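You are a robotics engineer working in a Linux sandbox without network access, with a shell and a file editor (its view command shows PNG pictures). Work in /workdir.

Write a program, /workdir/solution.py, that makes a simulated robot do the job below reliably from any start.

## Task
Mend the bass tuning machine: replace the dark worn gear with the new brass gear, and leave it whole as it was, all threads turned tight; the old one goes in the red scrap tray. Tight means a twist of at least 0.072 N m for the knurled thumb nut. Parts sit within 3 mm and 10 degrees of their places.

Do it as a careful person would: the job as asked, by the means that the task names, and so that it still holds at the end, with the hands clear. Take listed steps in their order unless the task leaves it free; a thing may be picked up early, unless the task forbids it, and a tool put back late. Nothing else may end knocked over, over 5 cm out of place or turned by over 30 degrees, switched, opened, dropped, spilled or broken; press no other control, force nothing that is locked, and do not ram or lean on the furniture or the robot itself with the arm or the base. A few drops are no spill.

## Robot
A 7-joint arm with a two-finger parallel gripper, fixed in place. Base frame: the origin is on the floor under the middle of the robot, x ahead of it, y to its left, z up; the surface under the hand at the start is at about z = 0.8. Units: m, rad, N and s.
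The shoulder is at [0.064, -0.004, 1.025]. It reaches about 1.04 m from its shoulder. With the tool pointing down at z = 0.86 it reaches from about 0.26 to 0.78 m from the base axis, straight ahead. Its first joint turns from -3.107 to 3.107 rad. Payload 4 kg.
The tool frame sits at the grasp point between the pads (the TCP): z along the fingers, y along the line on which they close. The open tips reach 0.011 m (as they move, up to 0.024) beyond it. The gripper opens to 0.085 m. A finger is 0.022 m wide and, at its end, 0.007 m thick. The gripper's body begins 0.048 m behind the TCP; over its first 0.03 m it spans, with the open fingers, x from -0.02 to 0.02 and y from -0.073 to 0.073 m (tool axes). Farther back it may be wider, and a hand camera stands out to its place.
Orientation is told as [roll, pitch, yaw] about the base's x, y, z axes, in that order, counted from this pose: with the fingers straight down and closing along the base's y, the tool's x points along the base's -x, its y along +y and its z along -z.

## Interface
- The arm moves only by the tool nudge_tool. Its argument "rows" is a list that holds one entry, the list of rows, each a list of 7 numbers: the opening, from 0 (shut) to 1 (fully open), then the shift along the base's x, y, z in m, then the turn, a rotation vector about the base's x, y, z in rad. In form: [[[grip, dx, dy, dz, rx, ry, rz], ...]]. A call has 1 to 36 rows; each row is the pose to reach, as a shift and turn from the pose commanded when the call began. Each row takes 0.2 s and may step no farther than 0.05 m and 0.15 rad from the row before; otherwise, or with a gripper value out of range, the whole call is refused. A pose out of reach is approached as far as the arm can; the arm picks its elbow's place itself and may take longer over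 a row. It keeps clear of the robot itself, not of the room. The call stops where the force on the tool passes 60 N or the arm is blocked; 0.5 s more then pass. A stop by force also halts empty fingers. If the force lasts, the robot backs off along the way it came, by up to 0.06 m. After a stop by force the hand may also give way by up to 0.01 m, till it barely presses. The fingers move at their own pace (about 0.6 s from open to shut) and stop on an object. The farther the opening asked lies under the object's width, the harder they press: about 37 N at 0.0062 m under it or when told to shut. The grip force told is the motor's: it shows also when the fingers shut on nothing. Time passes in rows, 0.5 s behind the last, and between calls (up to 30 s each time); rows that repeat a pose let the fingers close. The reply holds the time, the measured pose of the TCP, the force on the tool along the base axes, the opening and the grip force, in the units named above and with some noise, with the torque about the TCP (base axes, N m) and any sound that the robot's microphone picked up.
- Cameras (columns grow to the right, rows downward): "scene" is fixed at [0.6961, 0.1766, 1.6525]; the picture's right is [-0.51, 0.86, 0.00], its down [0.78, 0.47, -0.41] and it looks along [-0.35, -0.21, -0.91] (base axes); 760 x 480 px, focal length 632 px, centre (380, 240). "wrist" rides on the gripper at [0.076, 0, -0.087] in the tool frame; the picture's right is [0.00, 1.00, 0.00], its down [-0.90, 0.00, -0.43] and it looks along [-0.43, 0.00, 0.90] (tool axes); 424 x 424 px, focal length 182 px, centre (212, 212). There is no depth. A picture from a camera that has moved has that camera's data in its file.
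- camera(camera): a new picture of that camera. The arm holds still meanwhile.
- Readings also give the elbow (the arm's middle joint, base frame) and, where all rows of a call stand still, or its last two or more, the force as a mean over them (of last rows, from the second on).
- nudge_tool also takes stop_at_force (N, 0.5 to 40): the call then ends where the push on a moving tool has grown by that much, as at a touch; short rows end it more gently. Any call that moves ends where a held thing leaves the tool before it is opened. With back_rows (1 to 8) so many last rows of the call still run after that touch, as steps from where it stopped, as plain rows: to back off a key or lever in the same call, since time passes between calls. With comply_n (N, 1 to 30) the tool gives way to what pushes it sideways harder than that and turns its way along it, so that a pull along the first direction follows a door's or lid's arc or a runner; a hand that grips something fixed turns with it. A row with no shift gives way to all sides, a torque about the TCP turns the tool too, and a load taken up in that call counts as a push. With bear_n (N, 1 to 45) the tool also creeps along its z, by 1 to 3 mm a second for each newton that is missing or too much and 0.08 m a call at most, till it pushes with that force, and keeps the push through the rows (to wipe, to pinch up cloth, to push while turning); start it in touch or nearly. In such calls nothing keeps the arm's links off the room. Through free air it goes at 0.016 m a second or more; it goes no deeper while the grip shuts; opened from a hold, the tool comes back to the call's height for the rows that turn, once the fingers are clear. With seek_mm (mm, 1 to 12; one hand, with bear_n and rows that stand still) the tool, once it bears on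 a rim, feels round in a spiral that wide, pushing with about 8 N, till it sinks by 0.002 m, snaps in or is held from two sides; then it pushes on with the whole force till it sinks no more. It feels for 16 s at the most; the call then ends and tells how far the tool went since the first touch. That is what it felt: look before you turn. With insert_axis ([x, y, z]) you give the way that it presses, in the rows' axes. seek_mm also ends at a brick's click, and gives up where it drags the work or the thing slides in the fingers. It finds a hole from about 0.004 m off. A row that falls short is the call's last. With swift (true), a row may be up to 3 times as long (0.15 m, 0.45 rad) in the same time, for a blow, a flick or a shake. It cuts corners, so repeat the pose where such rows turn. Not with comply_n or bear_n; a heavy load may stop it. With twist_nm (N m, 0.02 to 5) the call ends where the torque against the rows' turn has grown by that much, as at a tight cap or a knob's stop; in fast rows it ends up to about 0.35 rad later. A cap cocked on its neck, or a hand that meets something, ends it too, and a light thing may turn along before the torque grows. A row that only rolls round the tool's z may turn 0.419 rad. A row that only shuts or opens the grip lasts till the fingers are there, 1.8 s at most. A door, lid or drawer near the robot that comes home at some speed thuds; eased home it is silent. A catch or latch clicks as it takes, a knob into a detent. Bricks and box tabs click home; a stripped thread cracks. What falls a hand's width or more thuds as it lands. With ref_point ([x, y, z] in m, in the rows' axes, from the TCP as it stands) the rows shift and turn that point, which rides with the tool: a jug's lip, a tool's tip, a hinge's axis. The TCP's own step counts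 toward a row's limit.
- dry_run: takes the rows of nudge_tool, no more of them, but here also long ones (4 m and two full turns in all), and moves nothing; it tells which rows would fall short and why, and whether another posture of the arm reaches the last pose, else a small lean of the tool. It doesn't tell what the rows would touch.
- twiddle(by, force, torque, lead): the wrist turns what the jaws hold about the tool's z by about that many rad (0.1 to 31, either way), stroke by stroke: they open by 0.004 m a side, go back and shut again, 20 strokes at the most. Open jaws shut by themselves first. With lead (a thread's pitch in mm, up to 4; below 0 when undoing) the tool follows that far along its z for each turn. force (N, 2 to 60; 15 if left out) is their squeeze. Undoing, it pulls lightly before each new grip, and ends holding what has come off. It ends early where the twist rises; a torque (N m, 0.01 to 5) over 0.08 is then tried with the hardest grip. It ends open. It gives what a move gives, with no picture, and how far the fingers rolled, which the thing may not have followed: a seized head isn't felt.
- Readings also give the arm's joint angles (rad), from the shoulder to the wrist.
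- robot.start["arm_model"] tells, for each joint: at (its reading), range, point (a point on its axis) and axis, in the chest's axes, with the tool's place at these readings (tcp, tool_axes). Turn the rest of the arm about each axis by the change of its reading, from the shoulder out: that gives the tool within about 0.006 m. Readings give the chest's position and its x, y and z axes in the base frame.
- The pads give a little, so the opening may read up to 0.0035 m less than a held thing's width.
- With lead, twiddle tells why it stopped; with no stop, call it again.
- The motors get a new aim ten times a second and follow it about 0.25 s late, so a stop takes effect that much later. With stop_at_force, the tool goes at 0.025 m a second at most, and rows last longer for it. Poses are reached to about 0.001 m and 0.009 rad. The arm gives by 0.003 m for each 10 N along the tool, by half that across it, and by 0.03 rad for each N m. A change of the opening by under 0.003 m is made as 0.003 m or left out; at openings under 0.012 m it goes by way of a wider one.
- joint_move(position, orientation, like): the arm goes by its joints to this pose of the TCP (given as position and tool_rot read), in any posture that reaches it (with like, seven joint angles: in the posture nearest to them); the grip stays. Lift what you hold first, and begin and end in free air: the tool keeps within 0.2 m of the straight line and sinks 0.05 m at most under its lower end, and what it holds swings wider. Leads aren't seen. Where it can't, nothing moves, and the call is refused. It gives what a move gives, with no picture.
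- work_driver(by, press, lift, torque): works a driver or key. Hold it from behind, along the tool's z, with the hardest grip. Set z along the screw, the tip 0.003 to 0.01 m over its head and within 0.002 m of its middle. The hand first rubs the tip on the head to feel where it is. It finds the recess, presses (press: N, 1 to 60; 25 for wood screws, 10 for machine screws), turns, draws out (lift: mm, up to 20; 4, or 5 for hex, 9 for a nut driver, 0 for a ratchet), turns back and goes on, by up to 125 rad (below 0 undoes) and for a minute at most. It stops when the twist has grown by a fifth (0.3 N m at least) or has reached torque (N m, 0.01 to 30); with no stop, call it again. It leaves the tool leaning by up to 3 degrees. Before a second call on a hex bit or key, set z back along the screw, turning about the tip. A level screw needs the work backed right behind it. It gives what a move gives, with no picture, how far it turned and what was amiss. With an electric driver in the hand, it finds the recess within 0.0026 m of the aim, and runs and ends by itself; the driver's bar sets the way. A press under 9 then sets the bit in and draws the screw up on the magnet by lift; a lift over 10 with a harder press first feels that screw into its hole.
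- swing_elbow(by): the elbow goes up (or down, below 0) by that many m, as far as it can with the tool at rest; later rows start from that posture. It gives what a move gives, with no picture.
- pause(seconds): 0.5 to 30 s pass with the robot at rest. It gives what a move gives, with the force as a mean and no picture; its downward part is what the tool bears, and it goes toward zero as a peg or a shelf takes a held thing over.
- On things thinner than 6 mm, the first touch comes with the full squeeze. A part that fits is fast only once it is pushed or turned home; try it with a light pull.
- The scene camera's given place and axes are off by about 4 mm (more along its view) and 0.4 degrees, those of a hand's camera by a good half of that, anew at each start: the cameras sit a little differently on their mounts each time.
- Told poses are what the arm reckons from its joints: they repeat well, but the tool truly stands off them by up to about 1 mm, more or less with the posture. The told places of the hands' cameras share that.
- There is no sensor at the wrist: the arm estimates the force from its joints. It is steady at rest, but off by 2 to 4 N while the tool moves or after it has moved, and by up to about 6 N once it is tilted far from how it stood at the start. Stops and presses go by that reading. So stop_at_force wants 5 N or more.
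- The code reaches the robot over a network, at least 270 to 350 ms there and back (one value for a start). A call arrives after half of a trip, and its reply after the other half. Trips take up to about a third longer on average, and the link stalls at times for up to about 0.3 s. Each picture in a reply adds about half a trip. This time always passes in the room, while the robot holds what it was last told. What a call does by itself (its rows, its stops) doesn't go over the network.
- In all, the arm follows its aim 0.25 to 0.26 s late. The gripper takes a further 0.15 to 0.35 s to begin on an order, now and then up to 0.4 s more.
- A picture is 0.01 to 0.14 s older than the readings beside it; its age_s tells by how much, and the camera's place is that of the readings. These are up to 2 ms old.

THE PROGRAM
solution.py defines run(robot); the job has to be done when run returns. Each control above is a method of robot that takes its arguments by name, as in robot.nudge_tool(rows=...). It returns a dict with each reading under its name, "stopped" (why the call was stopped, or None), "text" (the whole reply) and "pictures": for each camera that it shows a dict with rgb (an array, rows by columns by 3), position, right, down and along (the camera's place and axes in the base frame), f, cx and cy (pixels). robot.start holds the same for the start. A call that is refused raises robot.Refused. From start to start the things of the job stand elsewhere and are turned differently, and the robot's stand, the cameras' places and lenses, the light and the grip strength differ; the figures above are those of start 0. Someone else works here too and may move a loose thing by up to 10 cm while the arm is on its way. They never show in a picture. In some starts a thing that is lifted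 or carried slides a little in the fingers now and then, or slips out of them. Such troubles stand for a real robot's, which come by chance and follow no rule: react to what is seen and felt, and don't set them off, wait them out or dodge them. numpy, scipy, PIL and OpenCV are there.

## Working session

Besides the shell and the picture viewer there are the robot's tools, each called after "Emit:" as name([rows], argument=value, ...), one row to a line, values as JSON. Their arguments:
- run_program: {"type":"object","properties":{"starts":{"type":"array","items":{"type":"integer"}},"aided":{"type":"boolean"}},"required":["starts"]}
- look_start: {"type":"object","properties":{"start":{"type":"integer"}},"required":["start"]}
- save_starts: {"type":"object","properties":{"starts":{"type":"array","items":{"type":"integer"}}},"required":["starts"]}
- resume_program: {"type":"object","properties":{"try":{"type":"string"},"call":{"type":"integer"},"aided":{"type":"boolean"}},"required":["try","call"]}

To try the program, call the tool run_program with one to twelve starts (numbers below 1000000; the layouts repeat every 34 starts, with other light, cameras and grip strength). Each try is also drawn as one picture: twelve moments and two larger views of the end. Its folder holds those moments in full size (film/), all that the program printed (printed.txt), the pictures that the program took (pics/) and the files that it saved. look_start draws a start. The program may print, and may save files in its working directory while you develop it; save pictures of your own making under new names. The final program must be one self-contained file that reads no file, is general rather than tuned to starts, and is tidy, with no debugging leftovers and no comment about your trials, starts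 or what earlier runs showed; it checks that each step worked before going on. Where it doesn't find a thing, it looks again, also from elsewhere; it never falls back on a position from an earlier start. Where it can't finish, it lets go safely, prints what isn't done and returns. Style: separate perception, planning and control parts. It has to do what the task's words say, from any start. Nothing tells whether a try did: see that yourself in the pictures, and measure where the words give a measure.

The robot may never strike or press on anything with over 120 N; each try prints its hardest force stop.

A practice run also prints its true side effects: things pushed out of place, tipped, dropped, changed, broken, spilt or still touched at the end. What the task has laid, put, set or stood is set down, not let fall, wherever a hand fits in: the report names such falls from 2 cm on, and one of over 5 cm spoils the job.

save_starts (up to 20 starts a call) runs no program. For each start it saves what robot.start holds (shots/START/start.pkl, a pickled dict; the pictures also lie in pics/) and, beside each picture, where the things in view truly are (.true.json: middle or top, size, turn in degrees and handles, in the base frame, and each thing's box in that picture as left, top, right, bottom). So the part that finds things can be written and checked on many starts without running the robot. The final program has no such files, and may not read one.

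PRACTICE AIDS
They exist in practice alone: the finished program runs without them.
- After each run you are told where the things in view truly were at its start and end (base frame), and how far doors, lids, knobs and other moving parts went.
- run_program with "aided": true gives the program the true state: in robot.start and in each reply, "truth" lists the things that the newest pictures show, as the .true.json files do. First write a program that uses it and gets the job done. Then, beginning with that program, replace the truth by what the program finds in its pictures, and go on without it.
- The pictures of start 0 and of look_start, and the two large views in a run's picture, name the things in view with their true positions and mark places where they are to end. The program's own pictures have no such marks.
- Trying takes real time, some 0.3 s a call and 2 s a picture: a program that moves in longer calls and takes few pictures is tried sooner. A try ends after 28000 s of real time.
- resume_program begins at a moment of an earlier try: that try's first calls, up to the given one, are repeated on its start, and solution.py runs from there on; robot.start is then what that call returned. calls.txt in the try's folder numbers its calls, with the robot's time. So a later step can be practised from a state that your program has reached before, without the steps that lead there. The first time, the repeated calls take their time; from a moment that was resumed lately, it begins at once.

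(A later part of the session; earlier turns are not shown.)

View /workdir/view/scene0.png

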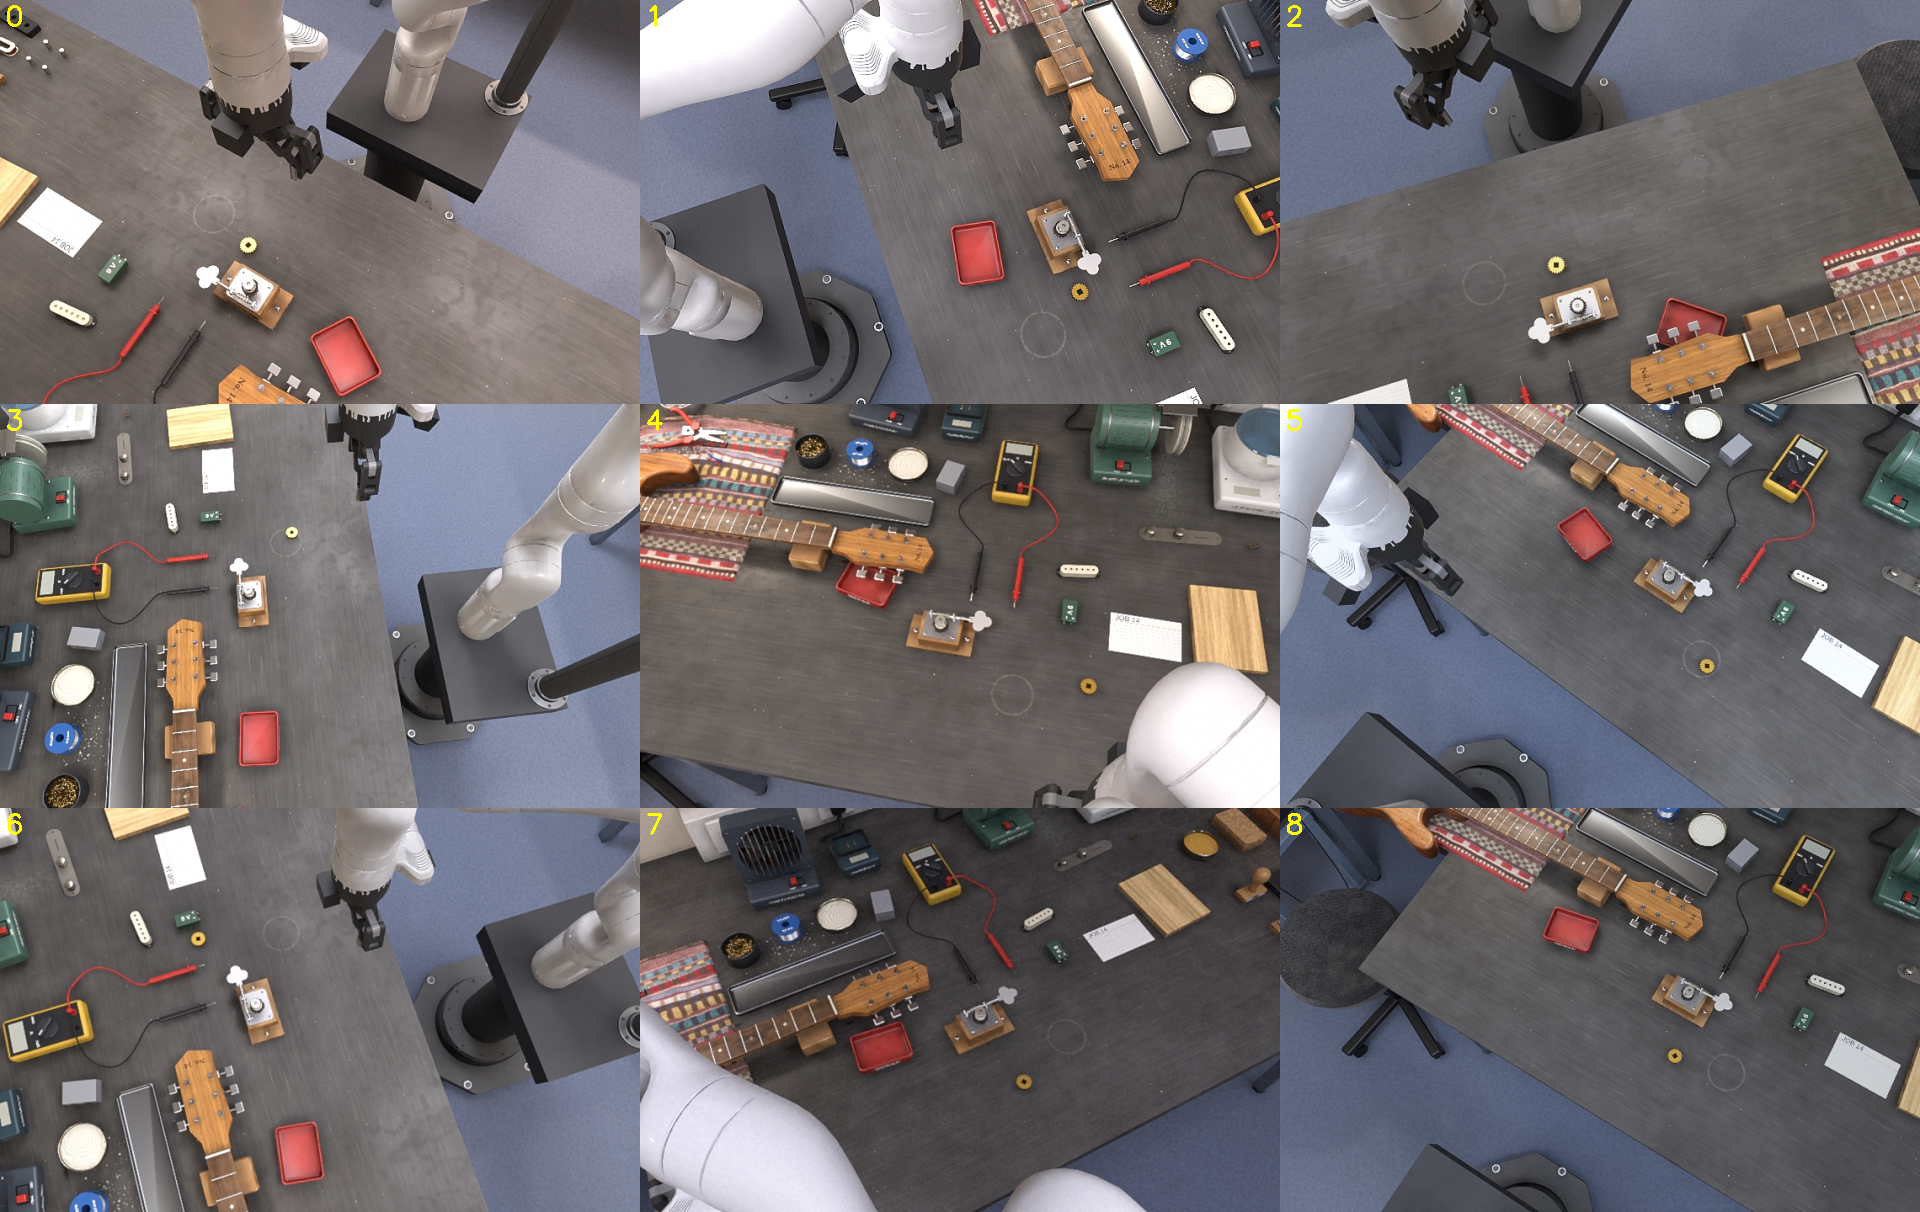

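View /workdir/view/z.png

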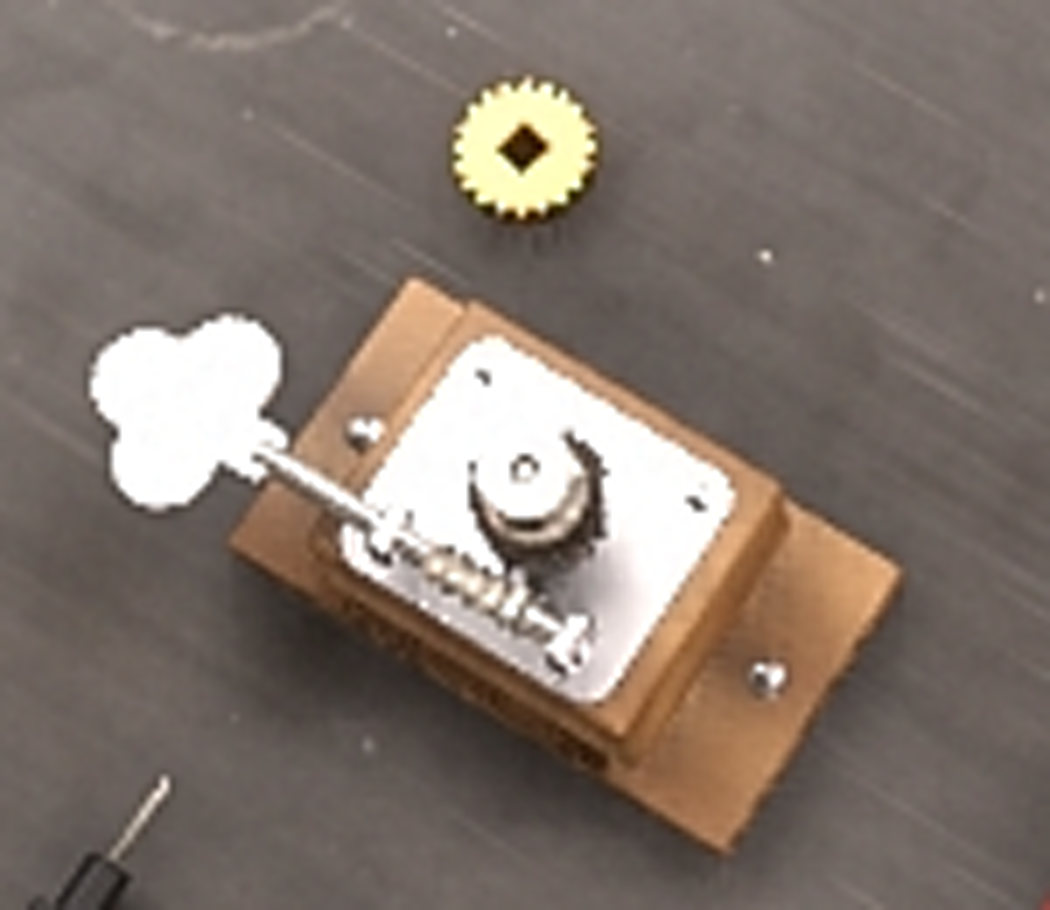

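View /workdir/view/scene1.png

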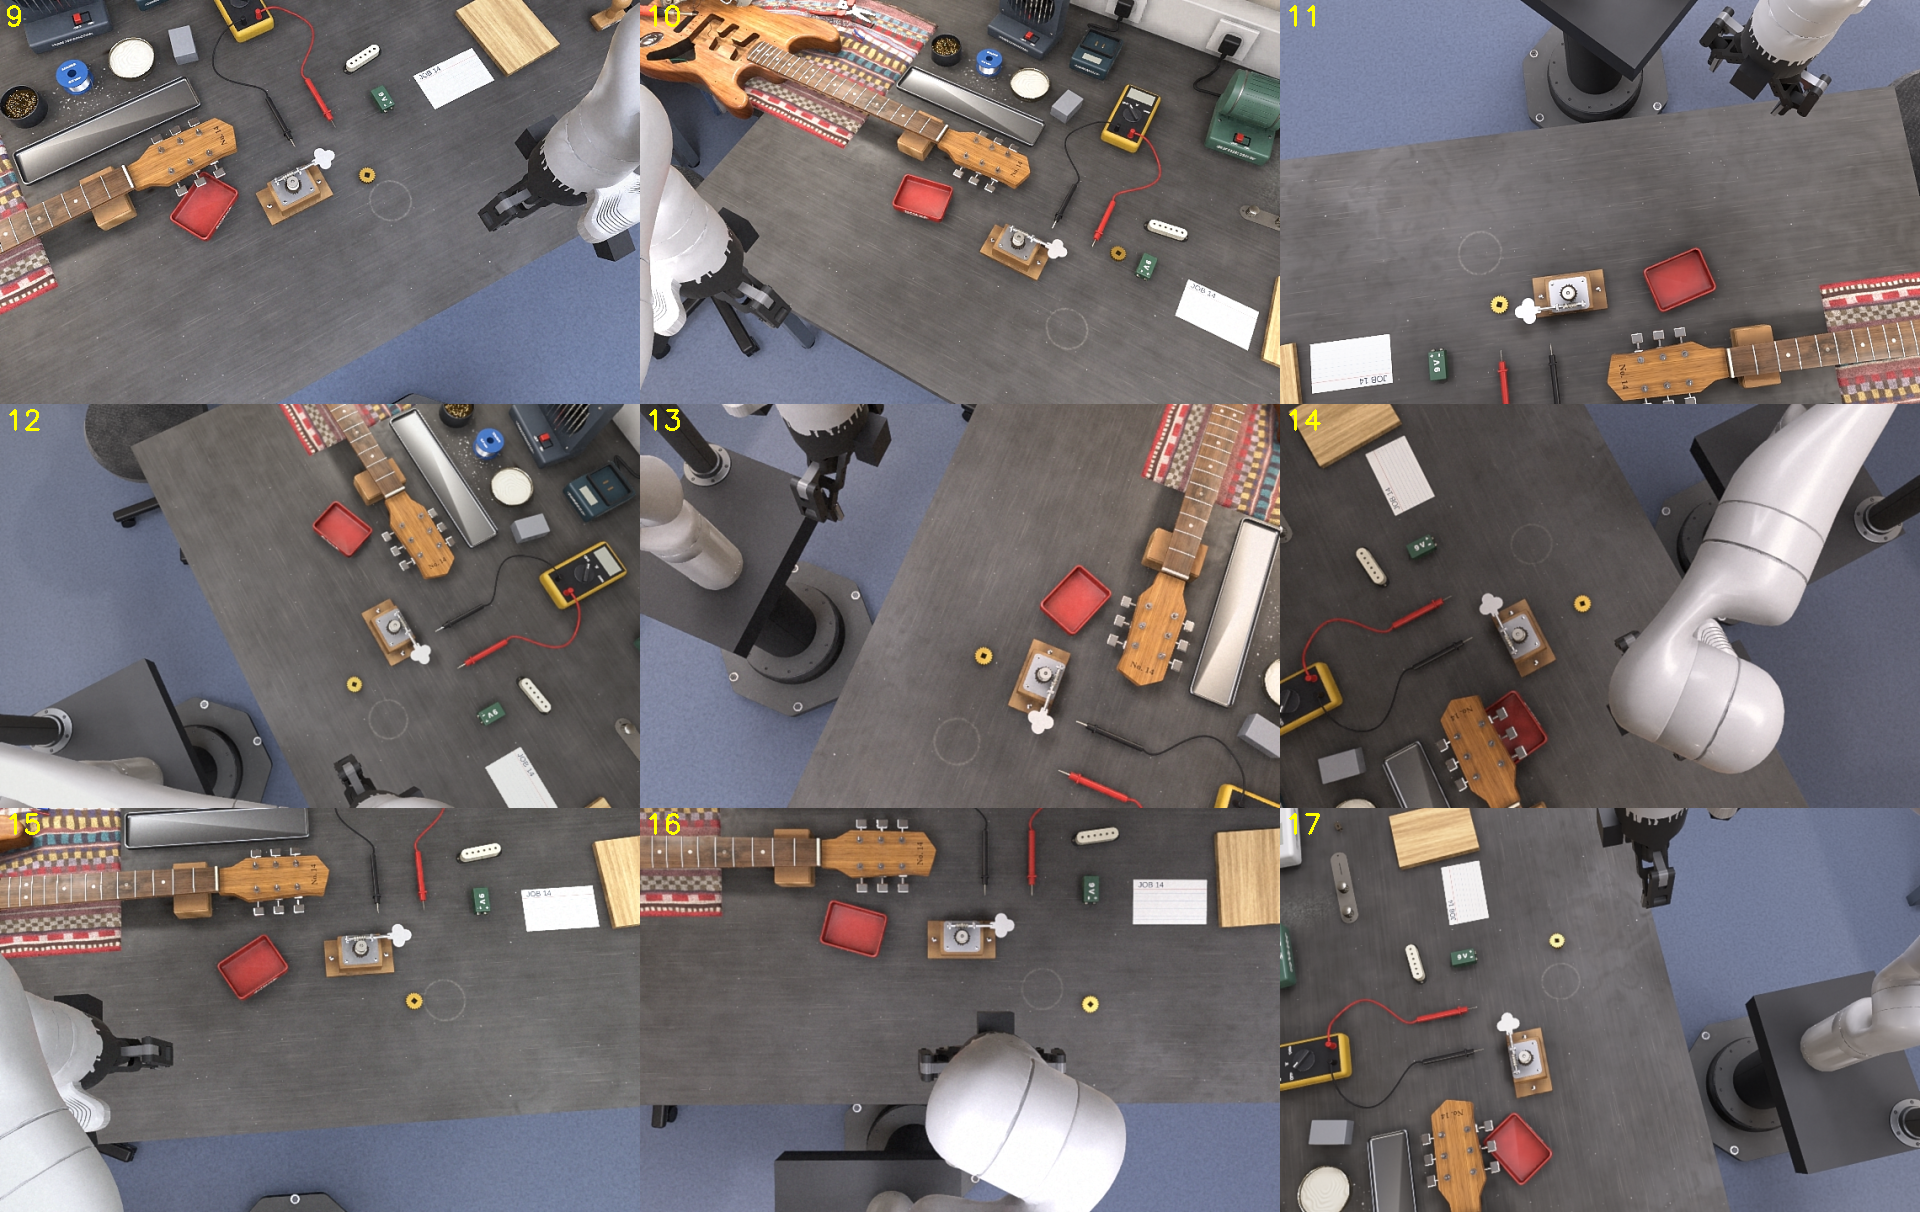

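View /workdir/view/scene2.png

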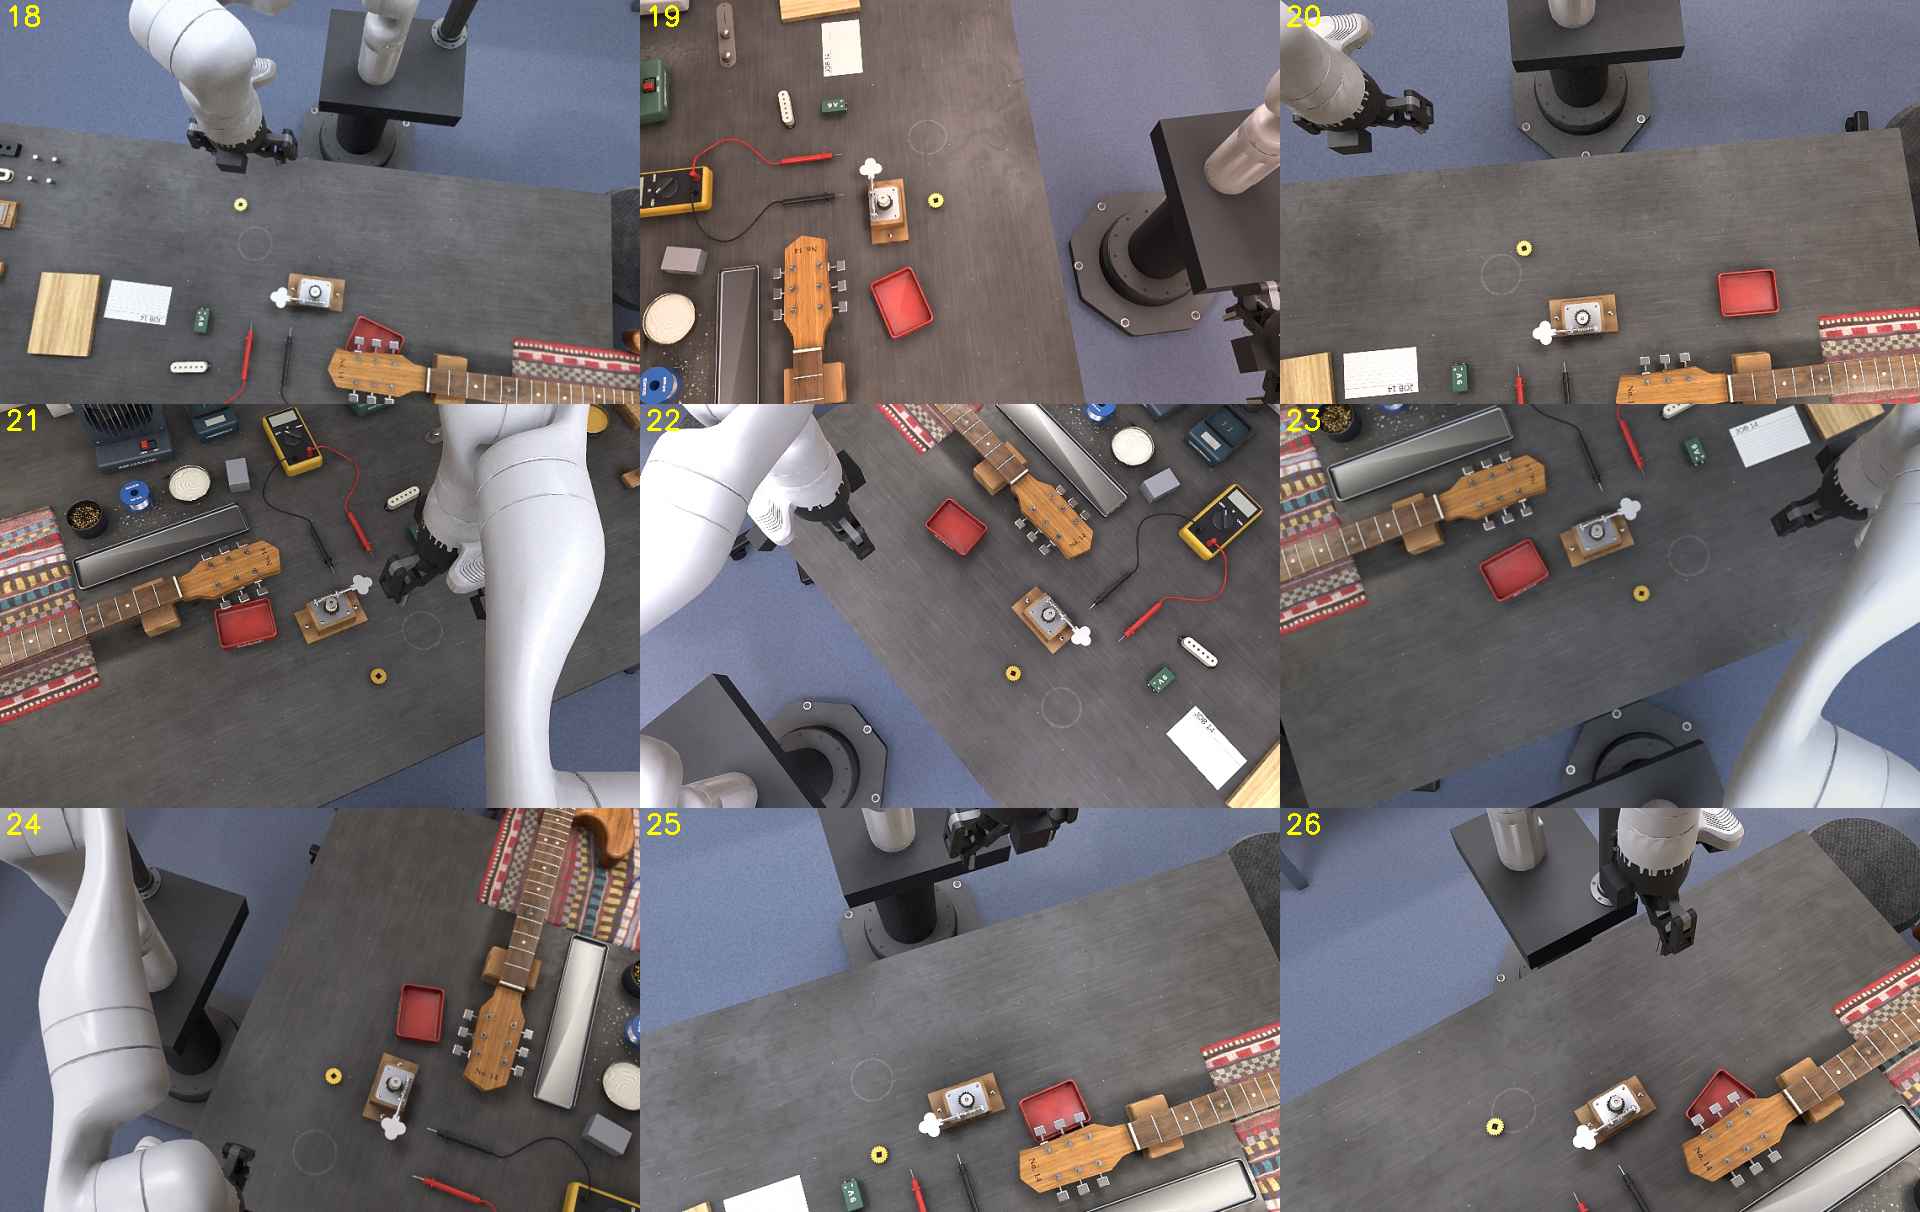

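View /workdir/view/scene3.png

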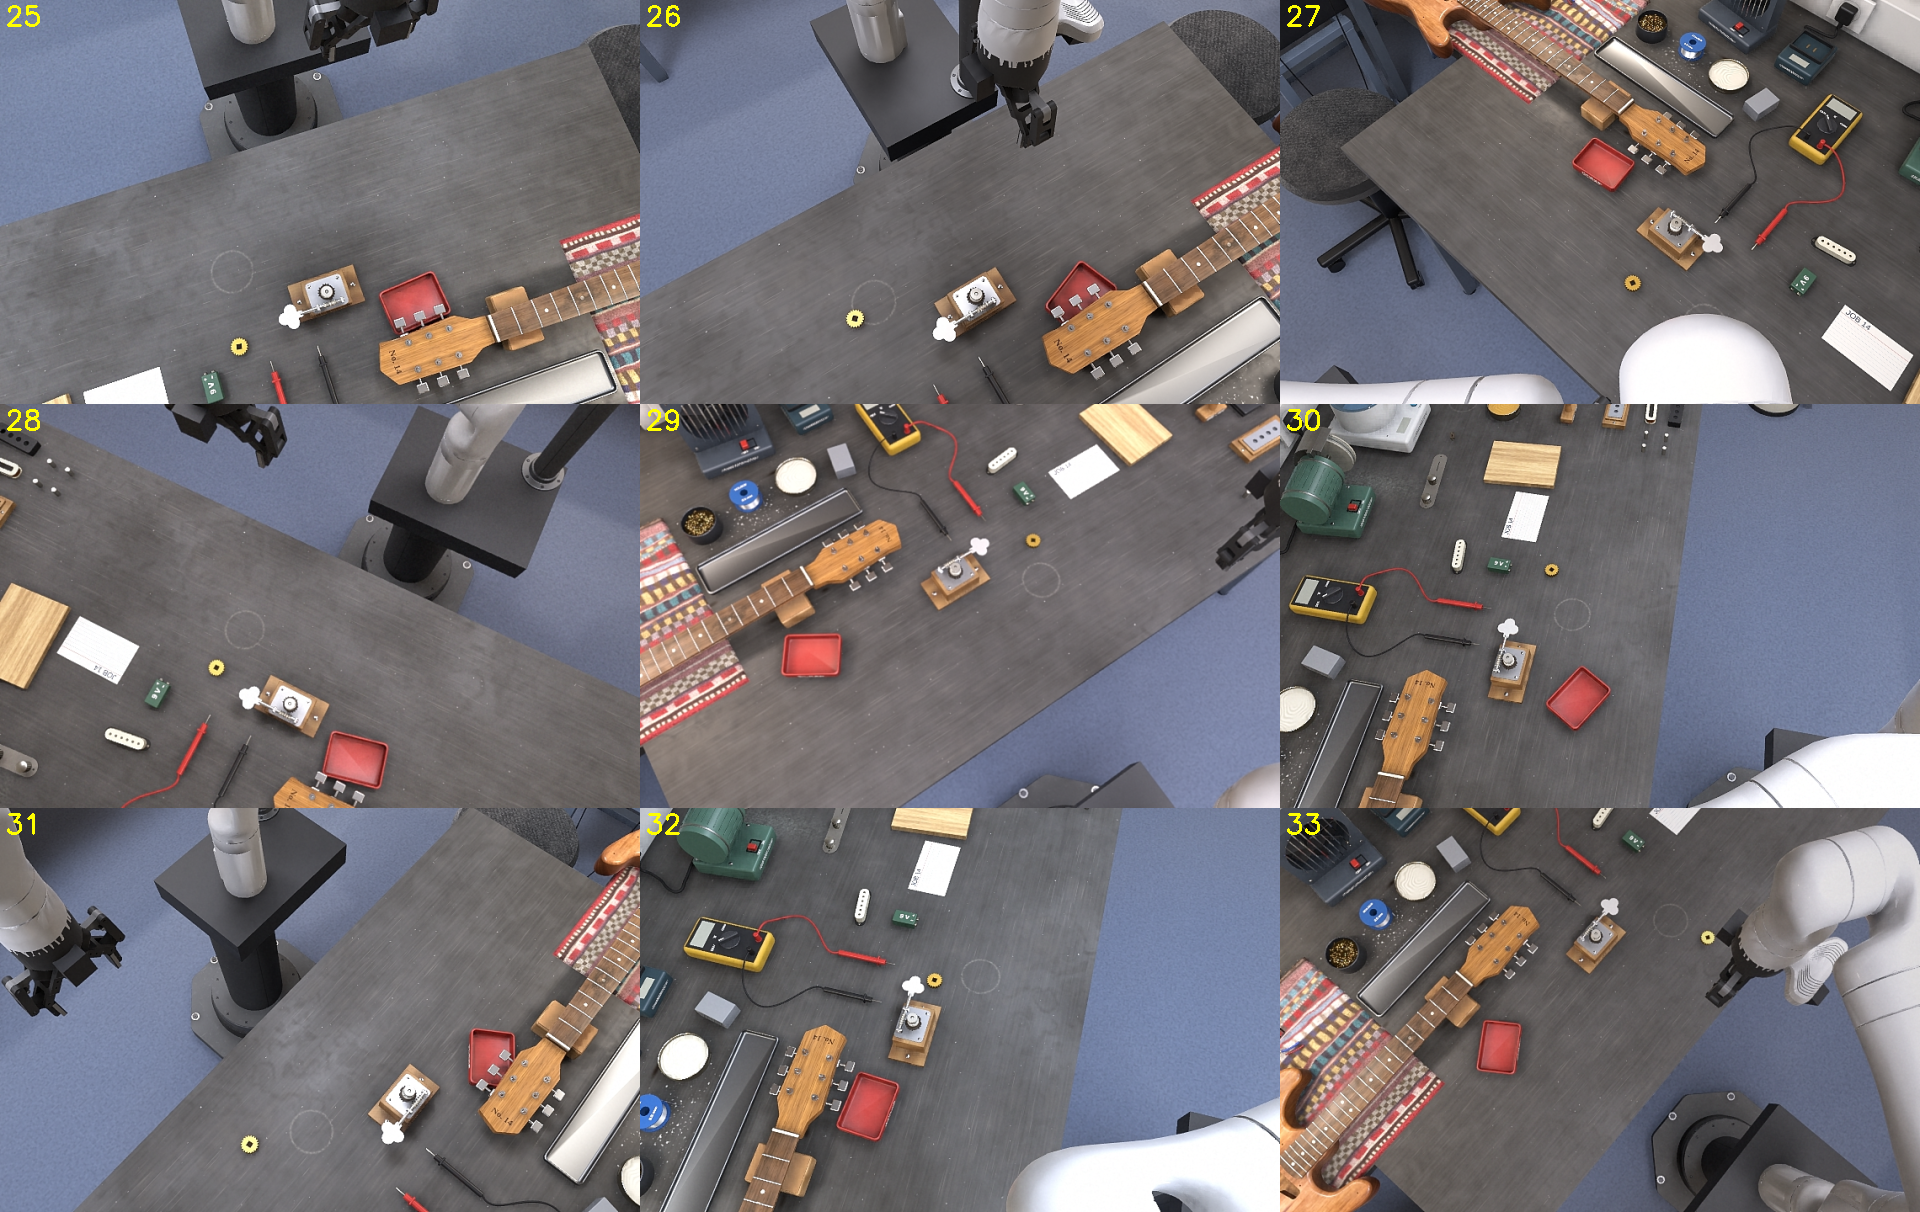

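```bash
cd /workdir; cat > dev/base.py <<'EOF'
import numpy as np, cv2, pickle, json
from scipy.spatial.transform import Rotation as Rot
R0=np.diag([-1.,1.,-1.])
def Rof(rpy): return Rot.from_euler('xyz',rpy).as_matrix()@R0
def down(yaw,pitch=0.,roll=0.): return Rof([roll,pitch,yaw])
class Arm:
    def __init__(s,robot):
        s.r=robot; s.last=robot.start; s.grip=min(1,s.last['gripper_width']/0.085); s.n=0
    @property
    def p(s): return np.array(s.last['position'],float)
    @property
    def R(s): return Rof(s.last['tool_rot'])
    def show(s,tag):
        l=s.last
        print(tag,'t',l['time'],'p',l['position'],'r',l['tool_rot'],'F',l['wrist_force'],'M',l['moment'],'w',l['gripper_width'],'g',l['grasp_force'],'stop',l['stopped'], 'pics',list(l.get('pictures',{})))
    def move(s,p,R=None,grip=None,step=0.04,hold=0,tag='move',**kw):
        R=s.R if R is None else R
        if grip is not None: s.grip=grip
        d=np.array(p,float)-s.p; rv=Rot.from_matrix(R@s.R.T).as_rotvec()
        n=int(max(1,np.ceil(np.linalg.norm(d)/step),np.ceil(np.linalg.norm(rv)/0.14)))
        rows=[[s.grip,*(d*k/n),*(rv*k/n)] for k in range(1,n+1)]
        rows+=[rows[-1]]*hold
        s.last=s.r.nudge_tool(rows=[[list(map(float,r)) for r in rows]],**kw)
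        s.show(tag); print('    err mm',np.round((s.p-p)*1e3,2))
        return s.last
    def call(s,name,**kw):
        s.last=getattr(s.r,name)(**kw); s.show(name); print('    ',s.last['text'].replace('\n',' | ')); return s.last
    def shot(s,name,cam='wrist'):
        r=s.r.camera(camera=cam); pic=r['pictures'][cam]
        pickle.dump({'pic':pic,'pos':s.last['position'],'rot':s.last['tool_rot'],'w':s.last['gripper_width'],'truth':r.get('truth')},open(f'{name}.pkl','wb'))
        return r
def T(r,name):
    tr=r['truth']
    if isinstance(tr,dict): tr=tr['things']
    for t in tr:
        if t['name']==name: return t
EOF
cat dev/base.py > solution.py; cat >> solution.py <<'EOF'
def run(robot):
    import os
    print(os.getcwd(), os.listdir('.'))
    a=Arm(robot)
    print(type(robot.start['truth']))
    m=np.array(T(robot.start,'dark worn gear')['centre'])
    r=a.move([m[0],m[1],0.95],down(0)); print(r.keys()); print(r['text'])
    r=a.shot('a'); print(r.keys()); print(r['text'])
    a.move([m[0],m[1],0.90],down(0))
    a.move([m[0],m[1],0.90],down(0))
    a.shot('b')
    a.move([m[0]+0.05,m[1],0.89],down(0))
    a.shot('c')
    a.move([m[0],m[1],0.90],down(0),grip=0.3)
    a.shot('d')
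    a.move([m[0],m[1],0.90],down(np.pi/2),grip=0.6)
    a.shot('e')
    print(a.last['joint angles'])
    a.move([m[0],m[1],0.90],down(0),grip=0.)
    a.shot('f')
    a.move([m[0],m[1],0.90],down(-np.pi/2),grip=1)
    print(a.last['joint angles'])
    a.shot('g')
EOF
```

```text
(no output)
```

Emit:
run_program(starts=[0], aided=true)

```text
start 0: the program ran to its end; ended at 21 s after 15 calls; force stops 0; side effects: none; picture: runs/003_start0/film.png
truly, at the start (base frame, m): new brass gear middle [0.499, -0.084, 0.805], turned 79.0 degrees; white thrust washer middle [0.565, -0.03, 0.856], turned -90.0 degrees; knurled thumb nut middle [0.565, -0.03, 0.864], turned -90.0 degrees; dark worn gear middle [0.565, -0.03, 0.848], turned -90.0 degrees; scrap top [0.572, 0.146, 0.804], turned -122.0 degrees; third tuning peg middle [0.648, 0.067, 0.833], turned to -0.0 degrees (shut 0.0, open 360.0); second tuning peg middle [0.648, 0.101, 0.833], turned to -0.0 degrees (shut 0.0, open 360.0); red scrap tray middle [0.572, 0.146, 0.81], turned -122.0 degrees; first tuning peg middle [0.648, 0.135, 0.833], turned to -0.0 degrees (shut 0.0, open 360.0); black test probe middle [0.695, -0.07, 0.806], turned -90.0 degrees; red test probe middle [0.695, -0.15, 0.806], turned -90.0 degrees; nine volt battery middle [0.648, -0.25, 0.808], turned 180.0 degrees
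truly, at the end (base frame, m): new brass gear middle [0.499, -0.084, 0.805], turned 79.0 degrees; white thrust washer middle [0.565, -0.03, 0.856], turned -90.0 degrees; knurled thumb nut middle [0.565, -0.03, 0.864], turned -90.0 degrees; dark worn gear middle [0.565, -0.03, 0.848], turned -90.0 degrees; scrap top [0.572, 0.146, 0.804], turned -122.0 degrees; third tuning peg middle [0.648, 0.067, 0.833], turned to -0.0 degrees (shut 0.0, open 360.0); third string post middle [0.679, 0.067, 0.857], turned to -0.0 degrees (shut 0.0, open 360.0); second tuning peg middle [0.648, 0.101, 0.833], turned to -0.0 degrees (shut 0.0, open 360.0); black test probe middle [0.695, -0.07, 0.806], turned -90.0 degrees; first tuning peg middle [0.648, 0.135, 0.833], turned to -0.0 degrees (shut 0.0, open 360.0); red scrap tray middle [0.572, 0.146, 0.81], turned -122.0 degrees; red test probe middle [0.695, -0.15, 0.806], turned -90.0 degrees; nine volt battery middle [0.648, -0.25, 0.808], turned 180.0 degrees; black test lead middle [0.841, -0.043, 0.812]; cream spare pickup middle [0.74, -0.26, 0.807], turned -82.0 degrees; red test lead middle [0.841, -0.177, 0.812]
truly, parts that move: third tuning peg turns from 0 (shut) to 360 (open) degrees: -0 at the start, -0 to -0 on the way, -0 at the end; second tuning peg turns from 0 (shut) to 360 (open) degrees: -0 at the start, -0 to -0 on the way, -0 at the end; first tuning peg turns from 0 (shut) to 360 (open) degrees: -0 at the start, -0 to -0 on the way, -0 at the end; sixth string post turns from 0 (shut) to 360 (open) degrees: 0 at the start, 0 to 0 on the way, 0 at the end; first string post turns from 0 (shut) to 360 (open) degrees: -0 at the start, -0 to -0 on the way, -0 at the end; second string post turns from 0 (shut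) to 360 (open) degrees: -0 at the start, -0 to -0 on the way, -0 at the end; sixth tuning peg turns from 0 (shut) to 360 (open) degrees: 0 at the start, 0 to 0 on the way, 0 at the end; third string post turns from 0 (shut) to 360 (open) degrees: -0 at the start, -0 to -0 on the way, -0 at the end
/workdir/runs/003_start0 ['.link', 'solution.py', 'printed.txt', 'pics']
<class 'list'>
move t 1.9 p [0.5647, -0.0301, 0.9493] r [0.0, 0.002, 0.0] F [0.4, -0.9, 0.9] M [0.17, 0.1, -0.01] w 0.0851 g 0.3 stop None pics []
    err mm [-0.3 -0.1 -0.7]
dict_keys(['stopped', 'text', 'time', 'position', 'tool_rot', 'wrist_force', 'moment', 'gripper_width', 'grasp_force', 'joint angles', 'elbow', "joints allow a turn about the tool's z of", 'chest position', 'chest axes', 'truth', 'pictures'])
time: 1.9
position: [0.5647, -0.0301, 0.9493]
tool_rot: [0.0, 0.002, 0.0]
wrist_force: [0.4, -0.9, 0.9]
moment: [0.17, 0.1, -0.01]
gripper_width: 0.0851
grasp_force: 0.3
joint angles: [0.616, 0.878, 1.379, 1.468, -0.859, 1.492, -2.389]
elbow: [0.3339, 0.1811, 1.2888]
joints allow a turn about the tool's z of: [0.873, -6.283]
chest position: [-0.0001, 0.0, 1.0251]
chest axes: [[1.0, 0.0, 0.0], [0.0, 1.0, 0.0], [0.0, 0.0, 1.0]]
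dict_keys(['stopped', 'text', 'taken', 'truth', 'pictures'])
taken
move t 3.7 p [0.5651, -0.0297, 0.9003] r [0.0, 0.0, 0.0] F [0.9, -0.4, -0.1] M [0.16, 0.21, -0.02] w 0.0851 g 0.1 stop None pics []
    err mm [0.1 0.3 0.3]
move t 4.7 p [0.5651, -0.0298, 0.9009] r [0.0, 0.0, 0.0] F [1.0, -0.4, 0.0] M [0.18, 0.25, 0.0] w 0.0851 g 0.0 stop None pics []
    err mm [0.1 0.2 0.9]
move t 6.6 p [0.6148, -0.0302, 0.8889] r [-0.002, 0.003, 0.0] F [-0.5, -1.8, -0.1] M [0.35, 0.01, 0.09] w 0.0851 g 0.1 stop None pics []
    err mm [-0.2 -0.2 -1.1]
move t 8.9 p [0.5647, -0.0299, 0.9006] r [0.002, -0.005, 0.0] F [1.2, -0.3, 0.2] M [0.17, 0.2, 0.09] w 0.0253 g 0.0 stop None pics []
    err mm [-0.3  0.1  0.6]
move t 12.7 p [0.5654, -0.0302, 0.9001] r [-0.003, -0.003, 1.573] F [-0.1, -0.1, -1.1] M [0.04, 0.03, -0.01] w 0.0512 g 0.0 stop None pics []
    err mm [ 0.4 -0.2  0.1]
[0.497, 0.763, 0.993, 1.543, -0.672, 1.206, -0.953]
move t 16.5 p [0.5651, -0.0291, 0.8997] r [0.002, 0.0, -0.002] F [0.9, -0.7, 0.4] M [0.13, 0.12, -0.02] w 0.0 g 29.3 stop None pics []
    err mm [ 0.1  0.9 -0.3]
move t 20.0 p [0.5651, -0.0301, 0.8997] r [0.0, 0.003, -0.96] F [0.2, 0.3, -0.2] M [-0.01, -0.06, 0.12] w 0.0851 g 0.1 stop None pics []
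    err mm [ 0.1 -0.1 -0.3]
[0.565, 1.447, 2.046, 1.541, -1.445, 2.049, -3.065]
```

```bash
cd /workdir; ls runs/003_start0 runs/003_start0/pics; cat runs/003_start0/calls.txt | head -20; cat > dev/mont.py <<'EOF'
import sys,cv2,numpy as np
def mont(files,out,crop=None,scale=2,cols=3,labels=None):
    ims=[]
    for k,f in enumerate(files):
        im=cv2.imread(f) if isinstance(f,str) else f
        if crop: im=im[crop[1]:crop[3],crop[0]:crop[2]]
        im=cv2.resize(im,None,fx=scale,fy=scale,interpolation=cv2.INTER_CUBIC if scale>=1 else cv2.INTER_AREA)
        lab=labels[k] if labels else (f.split('/')[-1][:12] if isinstance(f,str) else str(k))
        cv2.putText(im,str(lab),(3,14),0,0.45,(0,255,255),1)
        ims.append(im)
    while len(ims)%cols: ims.append(np.zeros_like(ims[0]))
    cv2.imwrite(out,np.vstack([np.hstack(ims[i:i+cols]) for i in range(0,len(ims),cols)]))
EOF
python3 -c "
import sys,glob; sys.path.insert(0,'dev')
from mont import *
f=sorted(glob.glob('runs/003_start0/pics/*wrist.png'))[1:]
print(f)
mont(f[1:],'view/a.png',scale=1.3)
"
```

```text
runs/003_start0:
a.pkl
b.pkl
c.pkl
calls.txt
d.pkl
e.pkl
f.pkl
film
film.png
g.pkl
pics
printed.txt
solution.py

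runs/003_start0/pics:
000_scene.json
000_scene.png
000_wrist.json
000_wrist.png
002_wrist.json
002_wrist.png
005_wrist.json
005_wrist.png
008_wrist.json
008_wrist.png
010_wrist.json
010_wrist.png
013_wrist.json
013_wrist.png
015_wrist.json
015_wrist.png
018_wrist.json
018_wrist.png
1 1.9 s nudge_tool
2 2.2 s camera
3 3.7 s nudge_tool
4 4.7 s nudge_tool
5 5.1 s camera
6 6.6 s nudge_tool
7 6.9 s camera
8 8.9 s nudge_tool
9 9.2 s camera
10 12.7 s nudge_tool
11 13.1 s camera
12 16.5 s nudge_tool
13 16.9 s camera
14 20.0 s nudge_tool
15 20.3 s camera
['runs/003_start0/pics/002_wrist.png', 'runs/003_start0/pics/005_wrist.png', 'runs/003_start0/pics/008_wrist.png', 'runs/003_start0/pics/010_wrist.png', 'runs/003_start0/pics/013_wrist.png', 'runs/003_start0/pics/015_wrist.png', 'runs/003_start0/pics/018_wrist.png']
```

View /workdir/view/a.png

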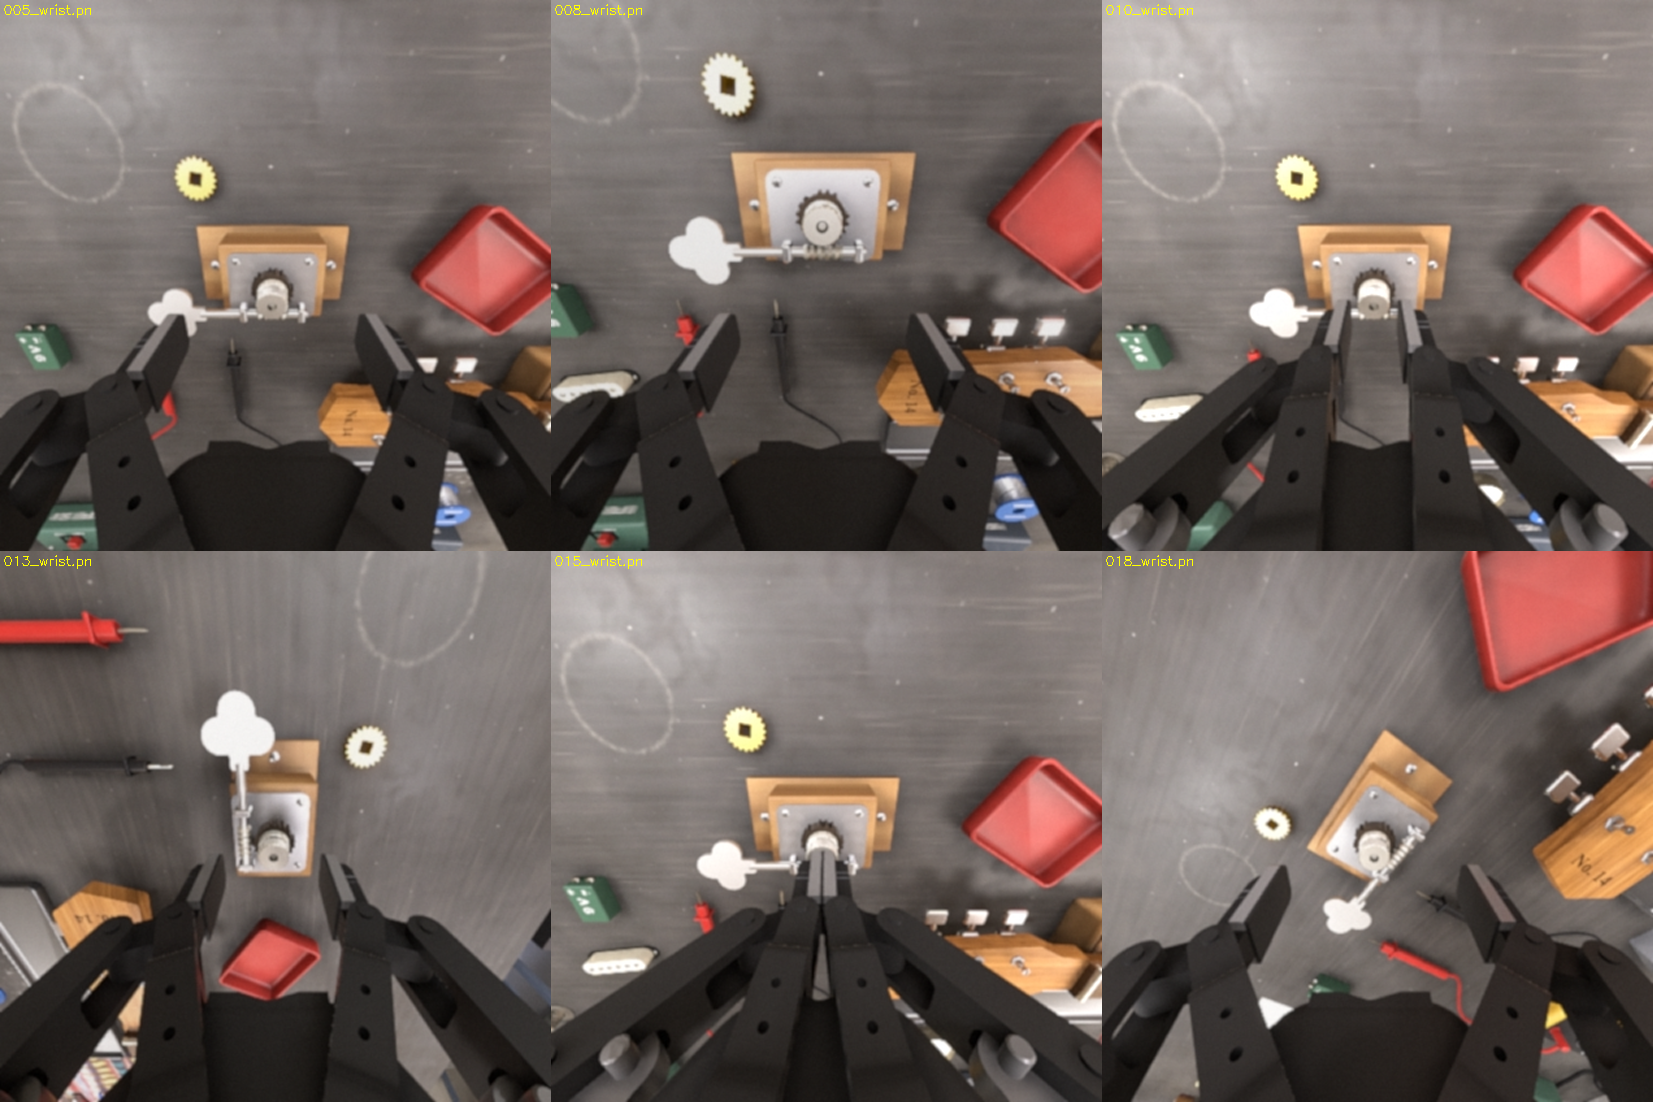

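```bash
cd /workdir; cat dev/base.py > solution.py; cat >> solution.py <<'EOF'
def run(robot):
    a=Arm(robot)
    m=np.array(T(robot.start,'dark worn gear')['centre'])
    P=np.array([m[0]-0.11,m[1]+0.03])
    a.move([*P,0.88],down(0))
    for w in (0.012,0.018,0.028,0.036,0.05):
        a.move([*P,0.832],down(0),grip=w/0.085,hold=4)
        a.move([*P,0.812],down(0),step=0.001,stop_at_force=5,tag='touch')
        a.call('pause',seconds=0.5)
    a.move([*P,0.93],down(0),grip=0.03/0.085)
    a.move([m[0],m[1],0.93],down(0))
    a.move([m[0],m[1],0.8845],down(0),step=0.01,hold=2)
    a.shot('a')
    a.call('twiddle',by=-6.0,lead=-0.8,force=20)
    a.shot('b')
    a.call('twiddle',by=-25.0,lead=-0.8,force=20)
    a.shot('c')
EOF
```

```text
(no output)
```

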